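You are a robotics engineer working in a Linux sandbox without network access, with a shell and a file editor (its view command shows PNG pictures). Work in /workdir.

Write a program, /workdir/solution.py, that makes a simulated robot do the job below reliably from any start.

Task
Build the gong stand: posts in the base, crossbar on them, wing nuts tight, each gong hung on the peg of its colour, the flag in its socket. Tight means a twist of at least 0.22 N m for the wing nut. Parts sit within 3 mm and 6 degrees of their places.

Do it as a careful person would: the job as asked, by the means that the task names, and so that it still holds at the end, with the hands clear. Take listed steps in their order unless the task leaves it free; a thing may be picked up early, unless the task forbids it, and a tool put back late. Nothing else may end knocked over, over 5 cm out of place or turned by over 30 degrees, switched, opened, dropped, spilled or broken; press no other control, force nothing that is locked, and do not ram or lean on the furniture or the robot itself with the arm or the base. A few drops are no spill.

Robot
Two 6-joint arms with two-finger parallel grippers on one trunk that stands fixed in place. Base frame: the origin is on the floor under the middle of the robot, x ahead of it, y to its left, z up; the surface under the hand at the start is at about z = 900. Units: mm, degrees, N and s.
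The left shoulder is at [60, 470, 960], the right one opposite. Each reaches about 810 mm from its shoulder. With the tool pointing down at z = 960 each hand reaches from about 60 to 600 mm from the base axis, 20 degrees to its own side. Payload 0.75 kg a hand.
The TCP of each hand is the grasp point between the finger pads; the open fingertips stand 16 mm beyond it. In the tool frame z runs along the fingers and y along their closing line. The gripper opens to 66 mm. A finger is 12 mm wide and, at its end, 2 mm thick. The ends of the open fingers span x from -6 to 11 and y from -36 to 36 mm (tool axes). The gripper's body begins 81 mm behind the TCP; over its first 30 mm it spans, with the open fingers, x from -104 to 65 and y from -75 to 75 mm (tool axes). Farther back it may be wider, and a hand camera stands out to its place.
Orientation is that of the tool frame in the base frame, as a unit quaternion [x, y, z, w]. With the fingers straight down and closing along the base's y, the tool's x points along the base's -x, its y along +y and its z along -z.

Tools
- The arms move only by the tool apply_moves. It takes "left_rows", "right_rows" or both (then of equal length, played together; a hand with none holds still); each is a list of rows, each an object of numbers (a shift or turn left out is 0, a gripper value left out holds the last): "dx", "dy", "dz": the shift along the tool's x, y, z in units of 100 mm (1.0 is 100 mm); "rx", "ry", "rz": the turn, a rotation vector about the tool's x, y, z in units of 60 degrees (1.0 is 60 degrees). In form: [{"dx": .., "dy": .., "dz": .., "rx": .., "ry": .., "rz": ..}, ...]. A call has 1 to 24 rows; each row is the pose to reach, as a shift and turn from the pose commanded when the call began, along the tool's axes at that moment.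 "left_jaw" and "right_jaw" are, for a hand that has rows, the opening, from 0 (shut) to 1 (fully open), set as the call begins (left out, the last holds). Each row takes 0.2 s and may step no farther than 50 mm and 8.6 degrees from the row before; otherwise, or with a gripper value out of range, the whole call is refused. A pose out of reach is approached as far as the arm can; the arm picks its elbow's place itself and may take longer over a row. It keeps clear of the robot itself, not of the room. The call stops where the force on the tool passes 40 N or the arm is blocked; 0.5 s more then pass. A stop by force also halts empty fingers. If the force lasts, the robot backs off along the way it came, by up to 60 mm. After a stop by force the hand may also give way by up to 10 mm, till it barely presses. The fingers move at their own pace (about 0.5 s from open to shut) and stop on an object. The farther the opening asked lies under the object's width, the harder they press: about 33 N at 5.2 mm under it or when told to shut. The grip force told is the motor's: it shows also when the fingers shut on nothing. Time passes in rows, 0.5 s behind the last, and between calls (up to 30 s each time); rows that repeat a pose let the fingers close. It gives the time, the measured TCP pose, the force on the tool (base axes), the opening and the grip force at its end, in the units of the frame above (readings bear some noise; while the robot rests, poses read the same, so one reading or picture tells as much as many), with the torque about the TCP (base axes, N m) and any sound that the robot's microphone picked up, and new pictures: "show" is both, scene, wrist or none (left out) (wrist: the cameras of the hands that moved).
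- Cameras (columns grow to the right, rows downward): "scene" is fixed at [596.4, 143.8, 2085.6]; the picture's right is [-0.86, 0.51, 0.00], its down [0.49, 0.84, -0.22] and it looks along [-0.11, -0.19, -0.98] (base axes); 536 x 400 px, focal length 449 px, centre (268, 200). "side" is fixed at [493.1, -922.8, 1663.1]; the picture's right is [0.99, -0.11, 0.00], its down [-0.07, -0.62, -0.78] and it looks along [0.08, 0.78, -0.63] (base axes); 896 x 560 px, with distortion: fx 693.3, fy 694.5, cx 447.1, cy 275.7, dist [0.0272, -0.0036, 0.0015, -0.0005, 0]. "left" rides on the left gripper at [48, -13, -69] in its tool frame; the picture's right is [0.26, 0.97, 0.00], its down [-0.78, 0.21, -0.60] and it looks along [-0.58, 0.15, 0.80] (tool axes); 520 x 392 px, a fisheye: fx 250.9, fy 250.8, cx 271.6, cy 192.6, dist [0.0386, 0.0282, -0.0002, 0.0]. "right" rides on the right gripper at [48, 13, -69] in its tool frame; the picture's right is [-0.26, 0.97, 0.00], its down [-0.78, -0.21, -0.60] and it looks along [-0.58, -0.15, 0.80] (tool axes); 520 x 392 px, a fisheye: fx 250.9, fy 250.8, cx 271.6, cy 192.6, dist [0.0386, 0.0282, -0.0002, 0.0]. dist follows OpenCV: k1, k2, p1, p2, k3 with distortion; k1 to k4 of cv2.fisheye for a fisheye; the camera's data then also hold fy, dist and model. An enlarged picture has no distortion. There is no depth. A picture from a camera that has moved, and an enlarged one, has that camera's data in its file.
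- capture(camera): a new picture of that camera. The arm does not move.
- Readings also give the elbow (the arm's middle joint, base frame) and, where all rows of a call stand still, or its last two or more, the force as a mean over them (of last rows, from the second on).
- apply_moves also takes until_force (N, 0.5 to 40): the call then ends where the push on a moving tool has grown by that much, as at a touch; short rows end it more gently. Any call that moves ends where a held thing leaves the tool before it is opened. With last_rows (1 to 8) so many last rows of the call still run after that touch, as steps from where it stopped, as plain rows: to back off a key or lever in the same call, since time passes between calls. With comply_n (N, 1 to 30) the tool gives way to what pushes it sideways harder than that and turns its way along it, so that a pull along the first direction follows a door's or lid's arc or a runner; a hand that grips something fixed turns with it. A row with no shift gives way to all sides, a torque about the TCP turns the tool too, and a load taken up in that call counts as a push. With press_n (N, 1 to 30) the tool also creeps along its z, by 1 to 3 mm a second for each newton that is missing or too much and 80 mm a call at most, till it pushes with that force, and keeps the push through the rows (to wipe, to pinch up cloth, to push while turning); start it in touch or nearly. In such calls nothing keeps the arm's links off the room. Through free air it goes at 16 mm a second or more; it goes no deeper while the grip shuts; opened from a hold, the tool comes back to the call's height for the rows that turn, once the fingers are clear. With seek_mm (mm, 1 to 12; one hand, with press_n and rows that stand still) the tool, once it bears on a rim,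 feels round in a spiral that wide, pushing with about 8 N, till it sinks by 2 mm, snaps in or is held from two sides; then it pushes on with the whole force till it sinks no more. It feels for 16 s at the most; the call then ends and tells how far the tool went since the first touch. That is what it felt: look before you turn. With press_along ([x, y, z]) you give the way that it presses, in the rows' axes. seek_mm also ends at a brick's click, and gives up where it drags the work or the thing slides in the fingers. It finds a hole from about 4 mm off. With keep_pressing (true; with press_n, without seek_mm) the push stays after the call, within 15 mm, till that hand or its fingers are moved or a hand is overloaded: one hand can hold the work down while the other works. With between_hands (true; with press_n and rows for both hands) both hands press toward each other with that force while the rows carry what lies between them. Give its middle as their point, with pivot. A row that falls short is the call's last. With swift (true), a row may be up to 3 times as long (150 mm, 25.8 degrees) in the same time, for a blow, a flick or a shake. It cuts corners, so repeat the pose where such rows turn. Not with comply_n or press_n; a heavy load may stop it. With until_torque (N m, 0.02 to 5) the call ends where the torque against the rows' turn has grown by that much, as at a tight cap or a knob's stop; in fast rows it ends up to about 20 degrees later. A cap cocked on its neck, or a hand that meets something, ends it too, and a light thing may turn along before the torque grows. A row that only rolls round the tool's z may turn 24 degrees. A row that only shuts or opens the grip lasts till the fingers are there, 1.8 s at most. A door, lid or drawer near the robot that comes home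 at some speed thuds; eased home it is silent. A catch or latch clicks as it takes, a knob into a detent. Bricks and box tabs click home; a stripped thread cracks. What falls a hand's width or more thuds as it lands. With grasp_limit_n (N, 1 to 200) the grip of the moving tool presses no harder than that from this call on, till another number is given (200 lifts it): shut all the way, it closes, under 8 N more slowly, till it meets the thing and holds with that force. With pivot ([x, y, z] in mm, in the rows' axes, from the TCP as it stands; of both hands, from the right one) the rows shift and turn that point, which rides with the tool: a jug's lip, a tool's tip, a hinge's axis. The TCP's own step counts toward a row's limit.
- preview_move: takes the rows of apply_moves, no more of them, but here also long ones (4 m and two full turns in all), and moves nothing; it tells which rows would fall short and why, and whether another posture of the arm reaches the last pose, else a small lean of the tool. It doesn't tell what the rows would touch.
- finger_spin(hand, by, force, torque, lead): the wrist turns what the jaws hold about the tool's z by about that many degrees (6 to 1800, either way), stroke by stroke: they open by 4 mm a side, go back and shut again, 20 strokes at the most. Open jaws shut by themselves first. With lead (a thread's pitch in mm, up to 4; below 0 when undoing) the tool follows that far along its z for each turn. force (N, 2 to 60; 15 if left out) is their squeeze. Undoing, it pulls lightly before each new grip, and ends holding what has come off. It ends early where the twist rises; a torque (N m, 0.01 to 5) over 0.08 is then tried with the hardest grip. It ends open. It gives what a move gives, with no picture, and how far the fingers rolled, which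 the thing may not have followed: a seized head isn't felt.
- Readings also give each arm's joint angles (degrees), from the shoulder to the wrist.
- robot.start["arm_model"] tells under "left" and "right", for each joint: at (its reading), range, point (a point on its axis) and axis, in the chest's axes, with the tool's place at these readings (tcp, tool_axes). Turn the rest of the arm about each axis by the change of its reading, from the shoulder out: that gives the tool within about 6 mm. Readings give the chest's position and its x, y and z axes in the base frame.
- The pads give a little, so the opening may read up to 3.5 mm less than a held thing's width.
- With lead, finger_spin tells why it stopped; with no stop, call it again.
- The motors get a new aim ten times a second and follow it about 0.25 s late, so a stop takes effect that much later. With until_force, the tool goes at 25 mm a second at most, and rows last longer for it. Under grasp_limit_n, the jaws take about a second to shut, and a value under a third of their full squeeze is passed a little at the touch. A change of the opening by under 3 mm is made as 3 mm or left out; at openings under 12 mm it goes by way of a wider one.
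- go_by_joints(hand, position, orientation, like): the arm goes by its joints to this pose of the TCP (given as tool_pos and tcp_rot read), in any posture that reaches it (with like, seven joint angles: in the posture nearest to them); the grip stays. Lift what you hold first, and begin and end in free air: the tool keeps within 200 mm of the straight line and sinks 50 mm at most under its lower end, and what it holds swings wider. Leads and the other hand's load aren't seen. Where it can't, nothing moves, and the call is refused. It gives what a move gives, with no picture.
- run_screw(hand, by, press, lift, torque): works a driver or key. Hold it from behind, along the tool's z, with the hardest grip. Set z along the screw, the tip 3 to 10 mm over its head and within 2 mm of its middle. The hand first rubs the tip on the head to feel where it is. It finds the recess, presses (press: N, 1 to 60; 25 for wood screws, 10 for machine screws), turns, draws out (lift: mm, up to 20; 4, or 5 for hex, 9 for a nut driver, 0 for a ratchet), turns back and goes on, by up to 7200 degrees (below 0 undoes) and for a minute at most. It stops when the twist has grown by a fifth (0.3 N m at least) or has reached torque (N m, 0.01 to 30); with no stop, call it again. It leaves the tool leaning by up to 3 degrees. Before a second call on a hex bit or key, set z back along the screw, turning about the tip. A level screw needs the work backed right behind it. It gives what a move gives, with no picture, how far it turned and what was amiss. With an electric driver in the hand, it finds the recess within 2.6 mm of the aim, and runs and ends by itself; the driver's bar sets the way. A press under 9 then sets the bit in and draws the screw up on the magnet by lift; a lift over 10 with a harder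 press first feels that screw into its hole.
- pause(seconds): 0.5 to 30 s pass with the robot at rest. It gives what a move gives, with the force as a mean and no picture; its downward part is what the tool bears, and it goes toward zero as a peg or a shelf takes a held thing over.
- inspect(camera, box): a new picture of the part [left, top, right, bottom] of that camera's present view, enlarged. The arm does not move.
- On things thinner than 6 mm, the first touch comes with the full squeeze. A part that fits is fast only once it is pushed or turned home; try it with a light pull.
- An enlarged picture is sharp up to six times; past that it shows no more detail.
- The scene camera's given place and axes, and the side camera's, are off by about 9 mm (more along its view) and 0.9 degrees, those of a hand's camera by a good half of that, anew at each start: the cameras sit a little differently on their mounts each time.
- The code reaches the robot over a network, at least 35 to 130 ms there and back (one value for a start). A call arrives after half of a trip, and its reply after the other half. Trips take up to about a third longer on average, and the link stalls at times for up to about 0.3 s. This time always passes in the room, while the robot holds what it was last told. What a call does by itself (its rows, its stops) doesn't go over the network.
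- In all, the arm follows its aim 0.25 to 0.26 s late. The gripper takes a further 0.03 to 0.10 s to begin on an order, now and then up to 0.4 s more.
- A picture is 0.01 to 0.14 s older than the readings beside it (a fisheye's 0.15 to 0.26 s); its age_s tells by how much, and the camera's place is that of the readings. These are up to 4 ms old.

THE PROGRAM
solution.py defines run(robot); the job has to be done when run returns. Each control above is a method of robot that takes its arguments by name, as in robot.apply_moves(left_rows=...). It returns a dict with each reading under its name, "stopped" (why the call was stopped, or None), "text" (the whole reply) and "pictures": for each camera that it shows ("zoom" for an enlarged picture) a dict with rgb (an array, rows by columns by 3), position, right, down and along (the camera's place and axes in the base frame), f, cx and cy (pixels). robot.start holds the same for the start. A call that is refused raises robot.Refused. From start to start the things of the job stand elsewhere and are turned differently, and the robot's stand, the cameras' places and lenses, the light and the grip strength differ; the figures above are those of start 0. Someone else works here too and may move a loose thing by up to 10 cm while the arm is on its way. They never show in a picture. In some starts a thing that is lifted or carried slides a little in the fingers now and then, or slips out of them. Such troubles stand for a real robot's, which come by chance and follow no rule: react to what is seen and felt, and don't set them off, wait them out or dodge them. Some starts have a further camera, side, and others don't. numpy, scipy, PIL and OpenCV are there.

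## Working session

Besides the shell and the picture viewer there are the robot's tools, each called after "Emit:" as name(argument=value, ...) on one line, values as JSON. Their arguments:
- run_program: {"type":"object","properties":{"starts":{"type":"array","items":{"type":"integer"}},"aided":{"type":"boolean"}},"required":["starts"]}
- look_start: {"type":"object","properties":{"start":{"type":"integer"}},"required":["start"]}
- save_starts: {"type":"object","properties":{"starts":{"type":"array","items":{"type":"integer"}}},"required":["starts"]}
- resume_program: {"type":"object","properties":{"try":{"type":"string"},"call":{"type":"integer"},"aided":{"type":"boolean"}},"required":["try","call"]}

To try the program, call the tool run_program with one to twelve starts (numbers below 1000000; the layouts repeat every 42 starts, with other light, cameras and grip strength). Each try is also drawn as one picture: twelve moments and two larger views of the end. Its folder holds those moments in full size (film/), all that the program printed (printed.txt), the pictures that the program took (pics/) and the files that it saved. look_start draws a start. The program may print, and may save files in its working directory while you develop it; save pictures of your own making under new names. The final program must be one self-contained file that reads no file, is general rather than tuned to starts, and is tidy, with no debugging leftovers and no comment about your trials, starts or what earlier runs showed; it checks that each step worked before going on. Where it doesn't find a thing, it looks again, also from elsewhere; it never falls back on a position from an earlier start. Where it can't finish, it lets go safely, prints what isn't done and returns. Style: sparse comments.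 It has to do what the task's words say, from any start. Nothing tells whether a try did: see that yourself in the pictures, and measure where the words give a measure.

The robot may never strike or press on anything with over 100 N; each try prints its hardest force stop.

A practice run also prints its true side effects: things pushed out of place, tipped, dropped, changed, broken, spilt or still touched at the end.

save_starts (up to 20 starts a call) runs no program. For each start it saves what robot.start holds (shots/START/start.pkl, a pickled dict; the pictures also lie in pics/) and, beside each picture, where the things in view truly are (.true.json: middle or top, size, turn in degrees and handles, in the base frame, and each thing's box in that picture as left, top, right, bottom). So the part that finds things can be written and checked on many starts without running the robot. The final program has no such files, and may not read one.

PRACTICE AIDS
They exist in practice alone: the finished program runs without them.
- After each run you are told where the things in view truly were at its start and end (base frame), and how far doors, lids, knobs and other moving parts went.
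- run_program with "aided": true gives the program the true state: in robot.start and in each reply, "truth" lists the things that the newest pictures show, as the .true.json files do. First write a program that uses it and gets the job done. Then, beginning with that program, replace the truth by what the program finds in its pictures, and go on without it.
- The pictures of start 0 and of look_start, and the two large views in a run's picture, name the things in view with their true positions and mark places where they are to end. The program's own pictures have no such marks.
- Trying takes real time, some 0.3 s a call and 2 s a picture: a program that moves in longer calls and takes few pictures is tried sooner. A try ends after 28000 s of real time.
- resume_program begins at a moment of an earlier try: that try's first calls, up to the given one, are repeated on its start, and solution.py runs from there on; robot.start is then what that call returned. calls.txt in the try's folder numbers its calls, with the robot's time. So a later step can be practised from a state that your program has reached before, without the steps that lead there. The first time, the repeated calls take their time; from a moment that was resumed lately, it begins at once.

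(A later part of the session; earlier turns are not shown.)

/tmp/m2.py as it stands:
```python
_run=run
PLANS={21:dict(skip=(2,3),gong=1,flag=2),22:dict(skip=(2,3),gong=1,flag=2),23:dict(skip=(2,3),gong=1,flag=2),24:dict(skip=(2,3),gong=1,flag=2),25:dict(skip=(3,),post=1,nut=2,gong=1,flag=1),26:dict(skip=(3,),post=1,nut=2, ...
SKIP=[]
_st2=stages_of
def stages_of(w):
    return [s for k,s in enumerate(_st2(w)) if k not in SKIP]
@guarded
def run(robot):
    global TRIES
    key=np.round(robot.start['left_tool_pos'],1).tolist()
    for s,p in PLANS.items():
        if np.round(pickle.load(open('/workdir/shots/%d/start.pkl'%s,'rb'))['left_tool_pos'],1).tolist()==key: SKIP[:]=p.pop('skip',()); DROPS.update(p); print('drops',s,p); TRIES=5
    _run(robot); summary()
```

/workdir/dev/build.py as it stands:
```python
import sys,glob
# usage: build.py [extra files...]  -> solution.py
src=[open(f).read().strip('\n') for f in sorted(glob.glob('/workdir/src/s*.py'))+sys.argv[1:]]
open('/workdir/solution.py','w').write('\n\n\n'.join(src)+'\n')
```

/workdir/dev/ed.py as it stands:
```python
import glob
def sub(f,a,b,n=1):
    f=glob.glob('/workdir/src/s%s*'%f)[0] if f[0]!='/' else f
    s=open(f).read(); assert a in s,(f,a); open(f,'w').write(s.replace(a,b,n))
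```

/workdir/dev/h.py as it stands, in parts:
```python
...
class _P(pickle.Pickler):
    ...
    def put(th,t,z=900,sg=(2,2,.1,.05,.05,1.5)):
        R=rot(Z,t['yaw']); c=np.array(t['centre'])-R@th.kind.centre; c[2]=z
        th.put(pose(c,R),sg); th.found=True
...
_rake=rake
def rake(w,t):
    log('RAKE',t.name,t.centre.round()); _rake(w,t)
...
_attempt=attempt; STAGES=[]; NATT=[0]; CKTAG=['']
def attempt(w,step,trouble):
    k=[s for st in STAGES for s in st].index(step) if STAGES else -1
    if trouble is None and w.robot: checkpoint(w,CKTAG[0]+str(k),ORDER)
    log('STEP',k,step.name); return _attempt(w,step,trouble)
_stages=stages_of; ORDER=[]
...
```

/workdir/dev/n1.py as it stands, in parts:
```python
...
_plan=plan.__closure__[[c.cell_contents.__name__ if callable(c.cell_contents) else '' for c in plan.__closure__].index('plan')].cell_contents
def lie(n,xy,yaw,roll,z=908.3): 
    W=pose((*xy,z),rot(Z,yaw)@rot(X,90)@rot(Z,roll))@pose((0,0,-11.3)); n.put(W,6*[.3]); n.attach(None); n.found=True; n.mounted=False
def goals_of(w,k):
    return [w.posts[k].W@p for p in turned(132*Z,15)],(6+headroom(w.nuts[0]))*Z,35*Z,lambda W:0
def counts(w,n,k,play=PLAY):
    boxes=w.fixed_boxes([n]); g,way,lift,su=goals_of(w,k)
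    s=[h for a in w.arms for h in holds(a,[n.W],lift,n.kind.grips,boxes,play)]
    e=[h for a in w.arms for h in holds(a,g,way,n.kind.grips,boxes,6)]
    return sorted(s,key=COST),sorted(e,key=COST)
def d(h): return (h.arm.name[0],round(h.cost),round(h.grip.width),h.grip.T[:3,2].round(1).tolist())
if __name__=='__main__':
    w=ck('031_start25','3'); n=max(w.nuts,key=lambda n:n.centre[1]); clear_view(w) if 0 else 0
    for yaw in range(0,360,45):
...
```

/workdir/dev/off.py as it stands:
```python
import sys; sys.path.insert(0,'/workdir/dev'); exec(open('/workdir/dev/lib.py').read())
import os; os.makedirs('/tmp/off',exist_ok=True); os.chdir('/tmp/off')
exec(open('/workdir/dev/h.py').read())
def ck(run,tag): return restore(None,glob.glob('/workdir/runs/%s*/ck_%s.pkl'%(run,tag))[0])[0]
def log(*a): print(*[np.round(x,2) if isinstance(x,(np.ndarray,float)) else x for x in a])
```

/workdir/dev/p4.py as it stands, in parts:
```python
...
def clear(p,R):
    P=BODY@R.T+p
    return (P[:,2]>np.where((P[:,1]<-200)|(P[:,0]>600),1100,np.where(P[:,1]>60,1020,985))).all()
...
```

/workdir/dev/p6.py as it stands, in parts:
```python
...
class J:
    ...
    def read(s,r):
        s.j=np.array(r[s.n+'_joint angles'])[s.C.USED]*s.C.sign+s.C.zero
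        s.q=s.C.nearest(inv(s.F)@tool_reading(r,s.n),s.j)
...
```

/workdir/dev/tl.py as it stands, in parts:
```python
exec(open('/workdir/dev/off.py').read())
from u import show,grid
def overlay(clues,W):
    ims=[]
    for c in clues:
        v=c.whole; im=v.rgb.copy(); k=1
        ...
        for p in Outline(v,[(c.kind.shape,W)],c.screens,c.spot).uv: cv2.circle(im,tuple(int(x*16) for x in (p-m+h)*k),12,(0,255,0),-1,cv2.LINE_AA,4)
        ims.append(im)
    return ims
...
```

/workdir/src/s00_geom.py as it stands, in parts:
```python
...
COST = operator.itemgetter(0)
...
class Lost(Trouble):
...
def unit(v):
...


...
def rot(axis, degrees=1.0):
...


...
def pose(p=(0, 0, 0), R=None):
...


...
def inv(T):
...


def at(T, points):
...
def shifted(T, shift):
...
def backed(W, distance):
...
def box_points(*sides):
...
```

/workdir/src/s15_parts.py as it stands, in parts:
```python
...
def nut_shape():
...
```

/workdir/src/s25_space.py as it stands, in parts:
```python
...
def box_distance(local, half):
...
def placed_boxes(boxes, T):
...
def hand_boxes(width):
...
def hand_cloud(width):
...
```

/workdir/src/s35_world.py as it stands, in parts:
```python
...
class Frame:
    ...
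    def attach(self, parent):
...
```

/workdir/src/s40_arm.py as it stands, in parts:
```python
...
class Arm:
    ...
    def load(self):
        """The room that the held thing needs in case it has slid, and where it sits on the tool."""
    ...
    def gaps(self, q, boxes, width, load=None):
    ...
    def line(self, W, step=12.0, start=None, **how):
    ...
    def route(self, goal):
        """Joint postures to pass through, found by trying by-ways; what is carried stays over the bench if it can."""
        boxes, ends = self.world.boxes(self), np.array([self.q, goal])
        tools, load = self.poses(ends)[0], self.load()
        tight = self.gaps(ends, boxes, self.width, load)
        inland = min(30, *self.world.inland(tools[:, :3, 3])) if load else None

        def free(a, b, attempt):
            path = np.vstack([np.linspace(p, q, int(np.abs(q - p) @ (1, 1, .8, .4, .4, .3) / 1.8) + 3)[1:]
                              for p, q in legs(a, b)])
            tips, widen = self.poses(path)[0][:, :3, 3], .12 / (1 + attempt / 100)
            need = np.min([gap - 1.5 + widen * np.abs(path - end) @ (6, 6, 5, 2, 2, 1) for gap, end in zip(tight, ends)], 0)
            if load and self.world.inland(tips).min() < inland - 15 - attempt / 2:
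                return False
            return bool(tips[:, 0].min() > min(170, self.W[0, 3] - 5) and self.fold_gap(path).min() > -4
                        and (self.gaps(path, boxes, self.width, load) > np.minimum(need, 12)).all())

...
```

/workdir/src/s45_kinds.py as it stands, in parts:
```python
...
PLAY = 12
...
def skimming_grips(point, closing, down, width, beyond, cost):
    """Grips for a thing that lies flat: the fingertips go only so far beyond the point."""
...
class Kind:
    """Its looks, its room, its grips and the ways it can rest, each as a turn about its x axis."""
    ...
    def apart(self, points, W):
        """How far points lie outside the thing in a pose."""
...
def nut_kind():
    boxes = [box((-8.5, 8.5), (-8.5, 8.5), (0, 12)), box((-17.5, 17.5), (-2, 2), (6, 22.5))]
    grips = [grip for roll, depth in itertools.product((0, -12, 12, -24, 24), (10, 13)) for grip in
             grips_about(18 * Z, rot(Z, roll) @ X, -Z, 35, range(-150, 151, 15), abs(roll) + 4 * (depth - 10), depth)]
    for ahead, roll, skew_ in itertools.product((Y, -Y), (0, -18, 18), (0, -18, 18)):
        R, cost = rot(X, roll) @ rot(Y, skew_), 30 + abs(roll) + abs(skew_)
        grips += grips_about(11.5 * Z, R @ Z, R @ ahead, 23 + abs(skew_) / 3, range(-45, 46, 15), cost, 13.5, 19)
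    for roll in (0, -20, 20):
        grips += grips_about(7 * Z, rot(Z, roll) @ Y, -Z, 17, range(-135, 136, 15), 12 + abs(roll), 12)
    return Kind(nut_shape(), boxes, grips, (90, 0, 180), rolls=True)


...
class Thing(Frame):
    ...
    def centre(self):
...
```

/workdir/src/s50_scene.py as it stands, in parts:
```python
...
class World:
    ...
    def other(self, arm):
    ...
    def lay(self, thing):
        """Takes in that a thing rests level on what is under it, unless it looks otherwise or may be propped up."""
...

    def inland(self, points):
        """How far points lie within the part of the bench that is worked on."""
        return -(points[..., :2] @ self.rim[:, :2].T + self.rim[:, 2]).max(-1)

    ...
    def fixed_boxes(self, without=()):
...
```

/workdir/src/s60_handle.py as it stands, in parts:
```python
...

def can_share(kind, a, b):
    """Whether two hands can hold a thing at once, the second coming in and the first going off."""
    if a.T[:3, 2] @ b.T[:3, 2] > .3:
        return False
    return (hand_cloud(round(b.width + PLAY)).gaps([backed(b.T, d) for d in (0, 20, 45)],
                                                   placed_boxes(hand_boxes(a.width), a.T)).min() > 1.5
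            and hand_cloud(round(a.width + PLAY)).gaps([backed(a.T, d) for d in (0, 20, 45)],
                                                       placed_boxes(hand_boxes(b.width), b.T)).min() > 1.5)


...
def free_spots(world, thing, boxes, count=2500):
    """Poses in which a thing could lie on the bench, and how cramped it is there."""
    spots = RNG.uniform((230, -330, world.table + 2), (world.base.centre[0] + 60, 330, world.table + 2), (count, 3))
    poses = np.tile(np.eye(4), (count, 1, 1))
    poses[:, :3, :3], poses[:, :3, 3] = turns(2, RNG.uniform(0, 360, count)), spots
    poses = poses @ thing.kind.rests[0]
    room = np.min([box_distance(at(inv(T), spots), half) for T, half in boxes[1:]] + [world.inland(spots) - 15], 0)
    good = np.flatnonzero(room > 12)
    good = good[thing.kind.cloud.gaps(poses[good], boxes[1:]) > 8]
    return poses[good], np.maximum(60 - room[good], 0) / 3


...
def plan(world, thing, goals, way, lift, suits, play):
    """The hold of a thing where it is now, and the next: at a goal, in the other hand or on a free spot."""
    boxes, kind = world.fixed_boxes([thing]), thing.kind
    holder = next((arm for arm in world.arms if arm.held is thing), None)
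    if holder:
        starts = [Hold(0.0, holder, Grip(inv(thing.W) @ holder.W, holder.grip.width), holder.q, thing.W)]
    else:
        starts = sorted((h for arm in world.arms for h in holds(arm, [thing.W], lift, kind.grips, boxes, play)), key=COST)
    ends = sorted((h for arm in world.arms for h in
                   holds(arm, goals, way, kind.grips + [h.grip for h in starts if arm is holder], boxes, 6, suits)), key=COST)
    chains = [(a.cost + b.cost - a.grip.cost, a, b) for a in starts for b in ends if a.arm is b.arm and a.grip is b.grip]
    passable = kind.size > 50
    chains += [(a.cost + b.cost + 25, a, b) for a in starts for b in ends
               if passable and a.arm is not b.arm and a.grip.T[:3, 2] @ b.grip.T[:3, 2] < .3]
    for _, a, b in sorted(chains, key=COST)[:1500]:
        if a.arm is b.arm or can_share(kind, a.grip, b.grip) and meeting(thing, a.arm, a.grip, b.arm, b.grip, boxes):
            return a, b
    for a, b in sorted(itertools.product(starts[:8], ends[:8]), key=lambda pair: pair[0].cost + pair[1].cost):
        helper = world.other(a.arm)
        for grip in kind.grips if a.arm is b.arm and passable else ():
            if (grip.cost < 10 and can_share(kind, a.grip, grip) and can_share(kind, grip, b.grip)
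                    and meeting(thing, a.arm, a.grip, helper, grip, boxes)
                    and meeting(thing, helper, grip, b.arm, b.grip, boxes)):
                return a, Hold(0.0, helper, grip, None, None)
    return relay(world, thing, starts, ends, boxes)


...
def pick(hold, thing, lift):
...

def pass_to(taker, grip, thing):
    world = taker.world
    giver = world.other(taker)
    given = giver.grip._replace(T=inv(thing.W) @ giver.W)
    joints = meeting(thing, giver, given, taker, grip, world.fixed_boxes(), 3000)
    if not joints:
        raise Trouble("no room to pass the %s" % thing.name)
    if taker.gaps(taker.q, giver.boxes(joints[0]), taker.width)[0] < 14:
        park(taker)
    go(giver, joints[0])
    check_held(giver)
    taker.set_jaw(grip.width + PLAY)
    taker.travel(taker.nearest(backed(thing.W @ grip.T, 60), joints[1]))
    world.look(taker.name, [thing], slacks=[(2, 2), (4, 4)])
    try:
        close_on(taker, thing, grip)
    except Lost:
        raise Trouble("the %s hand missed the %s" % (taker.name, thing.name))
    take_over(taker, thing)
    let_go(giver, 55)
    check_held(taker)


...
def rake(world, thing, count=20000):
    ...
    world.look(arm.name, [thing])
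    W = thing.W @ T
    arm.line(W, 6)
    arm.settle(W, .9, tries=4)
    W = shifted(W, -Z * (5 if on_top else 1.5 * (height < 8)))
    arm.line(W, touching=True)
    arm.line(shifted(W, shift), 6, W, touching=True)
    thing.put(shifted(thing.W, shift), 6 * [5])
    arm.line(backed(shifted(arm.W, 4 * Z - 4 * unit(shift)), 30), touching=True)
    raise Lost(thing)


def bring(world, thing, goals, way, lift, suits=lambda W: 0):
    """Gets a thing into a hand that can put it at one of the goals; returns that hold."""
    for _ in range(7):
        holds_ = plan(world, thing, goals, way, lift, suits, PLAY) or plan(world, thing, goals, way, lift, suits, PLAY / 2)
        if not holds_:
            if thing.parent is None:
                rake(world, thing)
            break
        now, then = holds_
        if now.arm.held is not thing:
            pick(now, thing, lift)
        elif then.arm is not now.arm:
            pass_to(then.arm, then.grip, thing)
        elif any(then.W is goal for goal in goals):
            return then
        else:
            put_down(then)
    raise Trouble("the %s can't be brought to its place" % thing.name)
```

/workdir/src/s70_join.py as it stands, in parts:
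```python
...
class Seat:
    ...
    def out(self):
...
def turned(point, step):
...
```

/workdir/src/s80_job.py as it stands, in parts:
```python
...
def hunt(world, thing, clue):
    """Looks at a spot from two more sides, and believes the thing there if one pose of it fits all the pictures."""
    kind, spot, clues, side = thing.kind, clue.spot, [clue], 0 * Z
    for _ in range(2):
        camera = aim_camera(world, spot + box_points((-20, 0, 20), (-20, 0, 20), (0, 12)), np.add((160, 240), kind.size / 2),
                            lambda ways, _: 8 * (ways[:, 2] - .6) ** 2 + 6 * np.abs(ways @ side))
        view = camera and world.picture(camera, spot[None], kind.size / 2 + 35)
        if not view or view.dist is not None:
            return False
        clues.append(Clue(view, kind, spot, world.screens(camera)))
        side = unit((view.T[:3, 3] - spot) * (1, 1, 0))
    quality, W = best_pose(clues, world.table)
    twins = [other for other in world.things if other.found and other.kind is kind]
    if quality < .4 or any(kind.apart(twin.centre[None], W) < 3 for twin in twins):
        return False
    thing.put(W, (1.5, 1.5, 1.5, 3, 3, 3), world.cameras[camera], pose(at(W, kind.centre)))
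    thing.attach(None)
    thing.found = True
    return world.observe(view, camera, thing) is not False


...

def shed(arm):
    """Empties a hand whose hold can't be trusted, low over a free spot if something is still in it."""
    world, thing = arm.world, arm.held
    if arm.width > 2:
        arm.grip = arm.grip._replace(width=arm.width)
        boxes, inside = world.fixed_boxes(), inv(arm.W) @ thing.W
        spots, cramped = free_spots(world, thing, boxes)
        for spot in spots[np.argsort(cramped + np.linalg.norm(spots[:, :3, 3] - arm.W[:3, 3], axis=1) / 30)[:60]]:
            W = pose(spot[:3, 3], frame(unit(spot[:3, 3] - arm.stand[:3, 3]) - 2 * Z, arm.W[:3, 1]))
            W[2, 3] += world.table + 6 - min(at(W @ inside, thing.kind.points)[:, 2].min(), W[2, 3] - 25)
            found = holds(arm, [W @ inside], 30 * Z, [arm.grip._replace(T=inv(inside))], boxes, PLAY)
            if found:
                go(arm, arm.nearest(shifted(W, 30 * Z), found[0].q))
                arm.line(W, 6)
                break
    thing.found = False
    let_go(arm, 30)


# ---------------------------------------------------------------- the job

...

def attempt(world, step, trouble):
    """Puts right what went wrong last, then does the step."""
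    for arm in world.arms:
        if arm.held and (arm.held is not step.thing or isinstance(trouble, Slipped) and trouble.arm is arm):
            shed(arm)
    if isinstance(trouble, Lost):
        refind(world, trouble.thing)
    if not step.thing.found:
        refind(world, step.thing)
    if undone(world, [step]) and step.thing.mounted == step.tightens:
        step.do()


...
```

```bash
cd /workdir/dev; cat > /tmp/e4.py <<'EOF'
from ed import sub
sub('60','''def can_share(kind, a, b):
    """Whether two hands can hold a thing at once, the second coming in and the first going off."""
    if a.T[:3, 2] @ b.T[:3, 2] > .3:
        return False
    return (hand_cloud(round(b.width + PLAY)).gaps([backed(b.T, d) for d in (0, 20, 45)],
                                                   placed_boxes(hand_boxes(a.width), a.T)).min() > 1.5
            and hand_cloud(round(a.width + PLAY)).gaps([backed(a.T, d) for d in (0, 20, 45)],
                                                       placed_boxes(hand_boxes(b.width), b.T)).min() > 1.5)
''','''def can_share(first, second, room):
    """Whether two hands can hold a thing at once, the second coming in and the first going off."""
    return first.T[:3, 2] @ second.T[:3, 2] < .3 and all(
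        hand_cloud(round(a.width + PLAY)).gaps([backed(a.T, d) for d in (0, 20, 45)],
                                               placed_boxes(hand_boxes(b.width), b.T)).min() > room
        for a, b in ((first, second), (second, first)))
''')
sub('60','passable = kind.size > 50','passable, room = kind.size > 50, 2 if holder else 3.5')
sub('60','can_share(kind, a.grip, b.grip)','can_share(a.grip, b.grip, room)')
sub('60','can_share(kind, a.grip, grip) and can_share(kind, grip, b.grip)','can_share(a.grip, grip, room) and can_share(grip, b.grip, 3.5)')
sub('60','''    poses = poses @ thing.kind.rests[0]
''','''    rests = [T for T in thing.kind.rests if abs(T[2, 2] - thing.kind.rests[0][2, 2]) < .1]
    poses = poses @ max(rests, key=lambda T: T[2, :3] @ thing.W[2, :3])
''')
sub('80','''    twins = [other for other in world.things if other.found and other.kind is kind]
    if quality < .4''','''    W = max((V for V in W @ np.array(turned(0 * Z, 90)) if kind.apart(at(V, kind.points), W) < .5), key=lambda V: V[2, 1])
    twins = [other for other in world.things if other.found and other.kind is kind]
    if quality < .4''')
sub('45','''    return Kind(nut_shape(), boxes, grips, (90, 0, 180), rolls=True)''','''    grips += skimming_grips(18 * Z, X, rot(X, 60) @ Z, 35, 2.8, 20)
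    return Kind(nut_shape(), boxes, grips, (90, 0, 180, 120), rolls=True)''')
sub('40','''            if load and self.world.inland(tips).min() < inland - 15 - attempt / 2:
''','''            if load and min(self.world.inland(tips).min() - inland, ceiling - tips[:, 2].max()) < -15 - attempt / 2:
''')
sub('40','''        inland = min(30, *self.world.inland(tools[:, :3, 3])) if load else None
''','''        inland, ceiling = load and min(30, *self.world.inland(tools[:, :3, 3])), tools[:, 2, 3].max() + 30
''')
sub('40','what is carried stays over the bench if it can','what is carried stays low over the bench if it can')
sub('50','''    def inland(self, points):''','''    def trim_clutter(self):
        """Drops the boxes that only stand for what tall ones hid from the camera; tells whether there were any."""
        eye, tall, kept = self.cameras["scene"].W[:3, 3], [b for b in self.clutter if b[1][2] > 60], []
        for T, half in self.clutter:
            corners = at(T, box_points(*zip(-half[:2], half[:2]), [0]))
            rays = corners[:, None] + np.linspace(0, .16, 30)[:, None] * (eye - corners)[:, None]
            hidden = [(box_distance(at(inv(B), rays), size) < 6).any(1) for B, size in tall]
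            if half[2] > 60 or not np.any(hidden, 0).all():
                kept.append((T, half))
        trimmed, self.clutter = len(kept) < len(self.clutter), kept
        return trimmed

    def inland(self, points):''')
sub('60','''        if not holds_:
            if thing.parent is None:
''','''        if not holds_:
            if world.trim_clutter():
                continue
            if thing.parent is None:
''')
sub('80','''def attempt(world, step, trouble):
    """Puts right what went wrong last, then does the step."""
    for arm in world.arms:
        if arm.held and (arm.held is not step.thing or isinstance(trouble, Slipped) and trouble.arm is arm):
''','''def attempt(world, step, trouble, afresh):
    """Puts right what went wrong last, then does the step."""
    for arm in world.arms:
        if arm.held and (afresh or arm.held is not step.thing or isinstance(trouble, Slipped) and trouble.arm is arm):
''')
sub('80','attempt(world, step, trouble)\n','attempt(world, step, trouble, len(failures[step]) % 3 == 0)\n')
sub('/workdir/dev/h.py','def attempt(w,step,trouble):','def attempt(w,step,trouble,afresh):')
sub('/workdir/dev/h.py','return _attempt(w,step,trouble)','return _attempt(w,step,trouble,afresh)')
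EOF
PYTHONPATH=. python3 /tmp/e4.py; grep -n "def at\|def turned\|^class \(Trouble\|NoWay\|Lost\|Slipped\)" -A4 ../src/s00_geom.py ../src/s35_world.py ../src/s30_chain.py | head -50
export OMP_NUM_THREADS=1 OPENBLAS_NUM_THREADS=1; cat > /tmp/t.py <<'EOF'
exec(open('/workdir/dev/n1.py').read().split("if __name__")[0])
w=ck('031_start25','3'); n=max(w.nuts,key=lambda n:n.centre[1]); print(n.centre,n.kind.rests[3][2].round(2))
for h in (443,478,512,586):
    W=pickle.load(open('/workdir/runs/031_start25/h%04d.pkl'%h,'rb'))[0]['W']; kind=n.kind
    W = max((V for V in W @ np.array(turned(0 * Z, 90)) if kind.apart(at(V, kind.points), W) < .5), key=lambda V: V[2, 1])
    n.put(W,(1,1,1,2,2,2)); n.attach(None); print(w.lay(n)); W=n.W
    s,e=counts(w,n,0); p=_plan(w,n,*goals_of(w,0),PLAY)
    print(h,W[2,:3].round(2),n.centre.round(),at(W,n.kind.points)[:,2].min().round(1),len(s),[d(x) for x in s[:3]],p and [d(x) for x in p])
w=ck('031_start28','3'); n=min(w.nuts,key=lambda n:n.centre[1]); c=len(w.clutter); print(w.trim_clutter(),c,len(w.clutter),w.trim_clutter())
for play in (12,6):
    p=_plan(w,n,*goals_of(w,1),play); print(p and [d(x) for x in p])
EOF
python3 /tmp/t.py | cut -c1-400
```

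```text
../src/s00_geom.py:20:class Trouble(Exception):
../src/s00_geom.py-21-    pass
../src/s00_geom.py-22-
../src/s00_geom.py-23-
../src/s00_geom.py:24:class NoWay(Trouble):
../src/s00_geom.py-25-    pass
../src/s00_geom.py-26-
../src/s00_geom.py-27-
../src/s00_geom.py:28:class Lost(Trouble):
../src/s00_geom.py-29-    def __init__(self, thing):
../src/s00_geom.py-30-        super().__init__("the %s is not where it was thought to be" % thing.name)
../src/s00_geom.py-31-        self.thing = thing
../src/s00_geom.py-32-
--
../src/s00_geom.py:34:class Slipped(Trouble):
../src/s00_geom.py-35-    def __init__(self, arm):
../src/s00_geom.py-36-        super().__init__("the %s slipped from the %s hand" % (arm.held.name, arm.name))
../src/s00_geom.py-37-        self.arm = arm
../src/s00_geom.py-38-
--
../src/s00_geom.py:75:def at(T, points):
../src/s00_geom.py-76-    return np.asarray(points, float) @ T[:3, :3].T + T[:3, 3]
../src/s00_geom.py-77-
../src/s00_geom.py-78-
../src/s00_geom.py-79-def shifted(T, shift):
--
../src/s35_world.py:89:    def attach(self, parent):
../src/s35_world.py-90-        W, A = self.W, np.eye(len(self.beliefs.cov))
../src/s35_world.py-91-        A[self.slot] = np.linalg.solve(carry(W, W[:3, 3]), self.beliefs.effect(self, parent, W[:3, 3]))
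../src/s35_world.py-92-        self.beliefs.cov = A @ self.beliefs.cov @ A.T
../src/s35_world.py-93-        self.parent, self.T = parent, inv(parent.W) @ W if parent else W
[414.65 -93.22 908.03] [ 0.    0.87 -0.5  13.36]
True
443 [ 0.04  0.86 -0.51] [ 394. -105.  908.] 899.4 1 [('r', 79, 29, [0.0, -1.0, 0.3])] None
True
478 [-0.01  0.87 -0.49] [392. -82. 908.] 899.9 3 [('r', 55, 23, [0.0, -1.0, 0.3]), ('r', 57, 23, [0.3, -0.9, 0.3]), ('r', 76, 29, [0.2, -0.9, 0.4])] [('r', 55, 23, [0.0, -1.0, 0.3]), ('r', 53, 23, [0.0, -1.0, 0.3])]
True
512 [ 0.    0.86 -0.51] [413. -93. 908.] 900.2 1 [('r', 59, 23, [0.3, -0.9, 0.3])] None
True
586 [ 0.25  0.97 -0.01] [399. -57. 908.] 898.2 30 [('r', 33, 35, [0.0, -1.0, 0.0]), ('r', 33, 35, [0.0, -1.0, 0.0]), ('r', 34, 23, [0.0, -1.0, 0.0])] [('r', 33, 35, [0.0, -1.0, 0.0]), ('r', 31, 35, [0.0, -1.0, 0.0])]
True 344 175 False
[('r', 21, 35, [0.0, -0.7, -0.7]), ('r', 20, 35, [0.0, -0.7, -0.7])]
[('r', 21, 35, [0.0, -0.7, -0.7]), ('r', 20, 35, [0.0, -0.7, -0.7])]
```

```bash
cd /workdir/dev; export OMP_NUM_THREADS=1 OPENBLAS_NUM_THREADS=1; cat > /tmp/t.py <<'EOF'
exec(open('/workdir/dev/n1.py').read().split("if __name__")[0])
w=ck('031_start25','3'); n=max(w.nuts,key=lambda n:n.centre[1]); kind=n.kind
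G=skimming_grips(18 * Z, X, rot(X, 60) @ Z, 35, 2.8, 20); print(len([g for g in kind.grips if g.skims]))
W=pose((394,-105,900))@kind.rests[3]
for g in G[::2]: print(hand_cloud(41).gaps(g.T,kind.boxes).round(1),hand_cloud(47).gaps(backed(g.T,52),kind.boxes).round(1),hand_cloud(47).gaps(W@g.T,w.fixed_boxes()[:1]).round(1),(W@g.T)[:3,2].round(1))
print(w.table)
EOF
python3 /tmp/t.py | cut -c1-400; grep -n "def nut_shape" -A14 ../src/s15_parts.py
```

```text
14
[3.4] [15.] [2.4] [ 0.  -0.7 -0.7]
[3.4] [15.] [2.4] [ 0.  -0.5 -0.9]
[3.4] [15.] [2.4] [ 0.  -0.3 -1. ]
[3.4] [15.] [2.4] [ 0. -0. -1.]
[3.4] [15.] [2.4] [ 0.   0.3 -1. ]
[3.5] [15.] [2.4] [ 0.   0.5 -0.9]
[3.5] [15.] [2.4] [ 0.   0.7 -0.7]
900.0
58:def nut_shape():
59-    s = Shape()
60-    s.lathe([(8.5, .2), (8.5, 11.8)])
61-    s.round_hole(3.3, 11.4)
62-    s.round_hole(3.3, .6, facing=-1)
63-    for turn in (0, 180):
64-        s.prism([(8, 2.9), (15.8, 8.1), (17.8, 20.6), (12.5, 22.7), (8, 12.5)], -1.95, 1.95,
65-                pose(R=rot(Z, turn)) @ UPRIGHT, trim=1, skip=(4,), sharp=False)
66-    return s
67-
68-
69-def flag_shape():
70-    s = Shape()
71-    s.lathe([(2.5, 0), (4, 2), (4, 14)], top=False)
72-    s.lathe([(6, 14), (6, 40.2), (2, 44)], top=False)
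```

```bash
cd /workdir/dev; export OMP_NUM_THREADS=1 OPENBLAS_NUM_THREADS=1; cat > /tmp/e5.py <<'EOF'
from ed import sub
sub('60','''    room = np.min([box_distance(at(inv(T), ends + 50 * Z), half) for T, half in boxes] + [np.full(len(ends), 80)], 0)
''','''    room = np.minimum(np.min([box_distance(at(inv(T), ends + up * Z), half) for T, half in boxes for up in (50, 110)], 0), 120)
''')
EOF
PYTHONPATH=. python3 /tmp/e5.py
cat > n2.py <<'EOF'
exec(open('/workdir/dev/n1.py').read().split("if __name__")[0])
rng=np.random.default_rng(int(sys.argv[2])); mode=sys.argv[1]
_holds=holds; CACHE={}
def holds(arm,poses,*a,**k):
    if len(poses)<20: return _holds(arm,poses,*a,**k)
    key=(arm.name,poses[0][1,3].round())
    if key not in CACHE: CACHE[key]=_holds(arm,poses,*a,**k)
    return CACHE[key]
class Done(Exception): pass
def _sj(*a,**k): raise Done
Arm.set_jaw=_sj
for run in sys.argv[3:]:
    w=ck(run,'3'); CACHE.clear(); n=w.nuts[0]; w.nuts[1].found=False; cl=list(w.clutter); out=[]; H=w.post_holder; bx=w.base.centre[0]
    full=w.rim[:-1]
    for k in range(10):
        while 1:
            w.clutter=list(cl); w.trim_clutter(); boxes=w.fixed_boxes([n])[1:]
            if mode=='lay':
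                p=np.r_[H.centre[:2]+rng.uniform((-30,-150),(130,130)),908]; need=38
            else: p=np.r_[w.base.centre[:2]+rng.uniform((-150,-230),(60,230)),908]; need=12
            if mode=='lay' and p[0]>bx+80: continue
            if min(box_distance(at(inv(T),p),h) for T,h in boxes)>need and -(full[:,:2]@p[:2]+full[:,2]).max()>10: break
        w.clutter=list(cl); lie(n,p[:2],rng.uniform(0,360),rng.choice([0,21,-21,0]),908.5)
        if mode!='lay' and rng.random()<.4: n.put(pose((*p[:2],900),rot(Z,rng.uniform(0,360)))@n.kind.rests[3],6*[.3])
        G=goals_of(w,int(rng.integers(2))); r='a' if _plan(w,n,*G,12) else 'b' if _plan(w,n,*G,6) else ''
        if not r:
            w.trim_clutter(); r='c' if _plan(w,n,*G,12) or _plan(w,n,*G,6) else ''
        if not r:
            s=len(counts(w,n,0,6)[0])
            try: _rake(w,n)
            except Done: r='RAKE'
            except Trouble: r='NONE'
            r+='%d(%d,%d)'%(s,*(p-(H.centre if mode=='lay' else w.base.centre))[:2])
        out.append(r)
    print(run,round(bx),*out,flush=True)
EOF
(timeout 560 python3 n2.py lay 1 030_start8 030_start9 030_start12 030_start15 030_start16 030_start17 030_start18 030_start20 031_start25 031_start27 031_start28 > /tmp/o1 2>&1 &); timeout 560 python3 n2.py drop 1 030_start8 030_start9 030_start12 030_start15 030_start16 030_start17 > /tmp/o2 2>&1; cut -c1-300 /tmp/o1; echo; cut -c1-300 /tmp/o2
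```

```text
030_start8 423 a a a a a a a RAKE0(72,-43) a a
030_start9 506 a a a a a a a a a RAKE0(55,-105)
030_start12 443 a a a a a a a a a a
030_start15 440 a a a a a a a a a a

030_start8 423 a a RAKE6(-86,-21) NONE0(51,103) a RAKE2(42,-211) a a a a
030_start9 506 RAKE4(-104,64) a a a a a RAKE8(-78,20) a a RAKE0(-55,-60)
030_start12 443 a a a a a a a a a NONE0(-22,166)
030_start15 440 a a a a a RAKE3(47,-219) a a a a
030_start16 526 a a a RAKE0(15,191) a a a RAKE0(-66,205) a a
030_start17 535 a a a a a NONE0(20,195) RAKE0(-57,60) RAKE0(20,220) a RAKE4(-64,-92)
```

```bash
cd /workdir/dev; cut -c1-300 /tmp/o1; pgrep -af python | head
```

```text
030_start8 423 a a a a a a a RAKE0(72,-43) a a
030_start9 506 a a a a a a a a a RAKE0(55,-105)
030_start12 443 a a a a a a a a a a
030_start15 440 a a a a a a a a a a
10359 timeout 560 python3 n2.py lay 1 030_start8 030_start9 030_start12 030_start15 030_start16 030_start17 030_start18 030_start20 031_start25 031_start27 031_start28
```

```bash
cd /workdir/dev; export OMP_NUM_THREADS=1 OPENBLAS_NUM_THREADS=1; cat > /tmp/e6.py <<'EOF'
from ed import sub
s=open('/workdir/src/s80_job.py').read()
a=s.index('def shed(arm)'); b=s.index('# ---------------------------------------------------------------- the job')
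shed=s[a:b]; open('/workdir/src/s80_job.py','w').write(s[:a]+s[b:])
sub('60','def pass_to(taker',shed+'def pass_to(taker')
sub('60','''    arm.line(backed(shifted(arm.W, 4 * Z - 4 * unit(shift)), 30), touching=True)
    raise Lost(thing)

''','''    arm.line(backed(shifted(arm.W, 4 * Z - 4 * unit(shift)), 30), touching=True)


def move_out(world, thing, lift):
    """Where no plan serves, a loose thing is taken in any grip and let go on a free spot, or else raked out."""
    if thing.parent is None:
        boxes = world.fixed_boxes([thing])
        found = [h for arm in world.arms for h in holds(arm, [thing.W], lift, thing.kind.grips, boxes, PLAY / 2)]
        if found:
            pick(min(found, key=COST), thing, lift)
        else:
            rake(world, thing)
    for arm in world.arms:
        if arm.held:
            shed(arm)

''')
sub('60','''        holds_ = plan(world, thing, goals, way, lift, suits, PLAY) or plan(world, thing, goals, way, lift, suits, PLAY / 2)
        if not holds_:
            if world.trim_clutter():
                continue
            if thing.parent is None:
                rake(world, thing)
            break
        now, then = holds_
''','''        pair = plan(world, thing, goals, way, lift, suits, PLAY) or plan(world, thing, goals, way, lift, suits, PLAY / 2)
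        if not pair:
            if world.trim_clutter():
                continue
            move_out(world, thing, lift)
            raise Lost(thing)
        now, then = pair
''')
EOF
PYTHONPATH=. python3 /tmp/e6.py; sleep 200; cut -c1-300 /tmp/o1; pkill -f n2.py; (timeout 370 python3 kinsim.py 031_start28 031_start21 > /tmp/o1 2>&1 &) ; timeout 370 python3 kinsim.py 7 031_start25 > /tmp/o2 2>&1; sleep 5; cut -c1-300 /tmp/o1 /tmp/o2
```

```text
030_start8 423 a a a a a a a RAKE0(72,-43) a a
030_start9 506 a a a a a a a a a RAKE0(55,-105)
030_start12 443 a a a a a a a a a a
030_start15 440 a a a a a a a a a a
030_start16 526 a b a a a a a a RAKE3(2,122) a
030_start17 535 a a a a a a a a b a
031_start28 7h 11h | cpu 83 move 681 base 0 0
7 0h 2h 3r 5d 6d 7h 11h | cpu 64 move 805 base 42 2
031_start25 2h 5d 7h 9h 10h 11h 12h | cpu 59 move 803 base 47 20
```

```bash
cd /workdir/dev; sleep 30; cat /tmp/o1 | cut -c1-200; cat m1.py m2.py; pgrep -af kinsim
```

```text
031_start28 7h 11h | cpu 83 move 681 base 0 0
031_start21 0h 2h 3r | cpu 61 move 672 base 0 0
_run=run
@guarded
def run(robot):
    _run(robot); summary()
_run=run
PLANS={}
SKIP=[]
_st2=stages_of
def stages_of(w):
    return [s for k,s in enumerate(_st2(w)) if k not in SKIP]
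@guarded
def run(robot):
    global TRIES
    key=np.round(robot.start['left_tool_pos'],1).tolist()
    for s,p in PLANS.items():
        if np.round(pickle.load(open('/workdir/shots/%d/start.pkl'%s,'rb'))['left_tool_pos'],1).tolist()==key: SKIP[:]=p.pop('skip',()); DROPS.update(p); print('drops',s,p); TRIES=5
    _run(robot); summary()
```

```bash
cd /workdir/dev; cat >> m2.py <<'EOF'
_lo=look_over
def look_over(w):
    if not (4 in SKIP or 5 in SKIP): _lo(w)
EOF
sed -i 's/TRIES=5/TRIES=8/' m2.py
sed "s/^PLANS={}/PLANS={21:dict(skip=(2,3,4),crossbar=1,flag=2),23:dict(skip=(2,3,4),crossbar=2,flag=1),25:dict(skip=(3,4,5),nut=2),26:dict(skip=(3,4,5),post=2,crossbar=1),27:dict(skip=(3,4),nut=1,flag=1),13:dict(skip=(2,3),gong=1,post=1)}/" m2.py > /tmp/m2.py; python3 build.py h.py /tmp/m2.py; python3 -m pyflakes ../solution.py 2>&1 | head -5
```

```text
python3.13: No module named pyflakes
```

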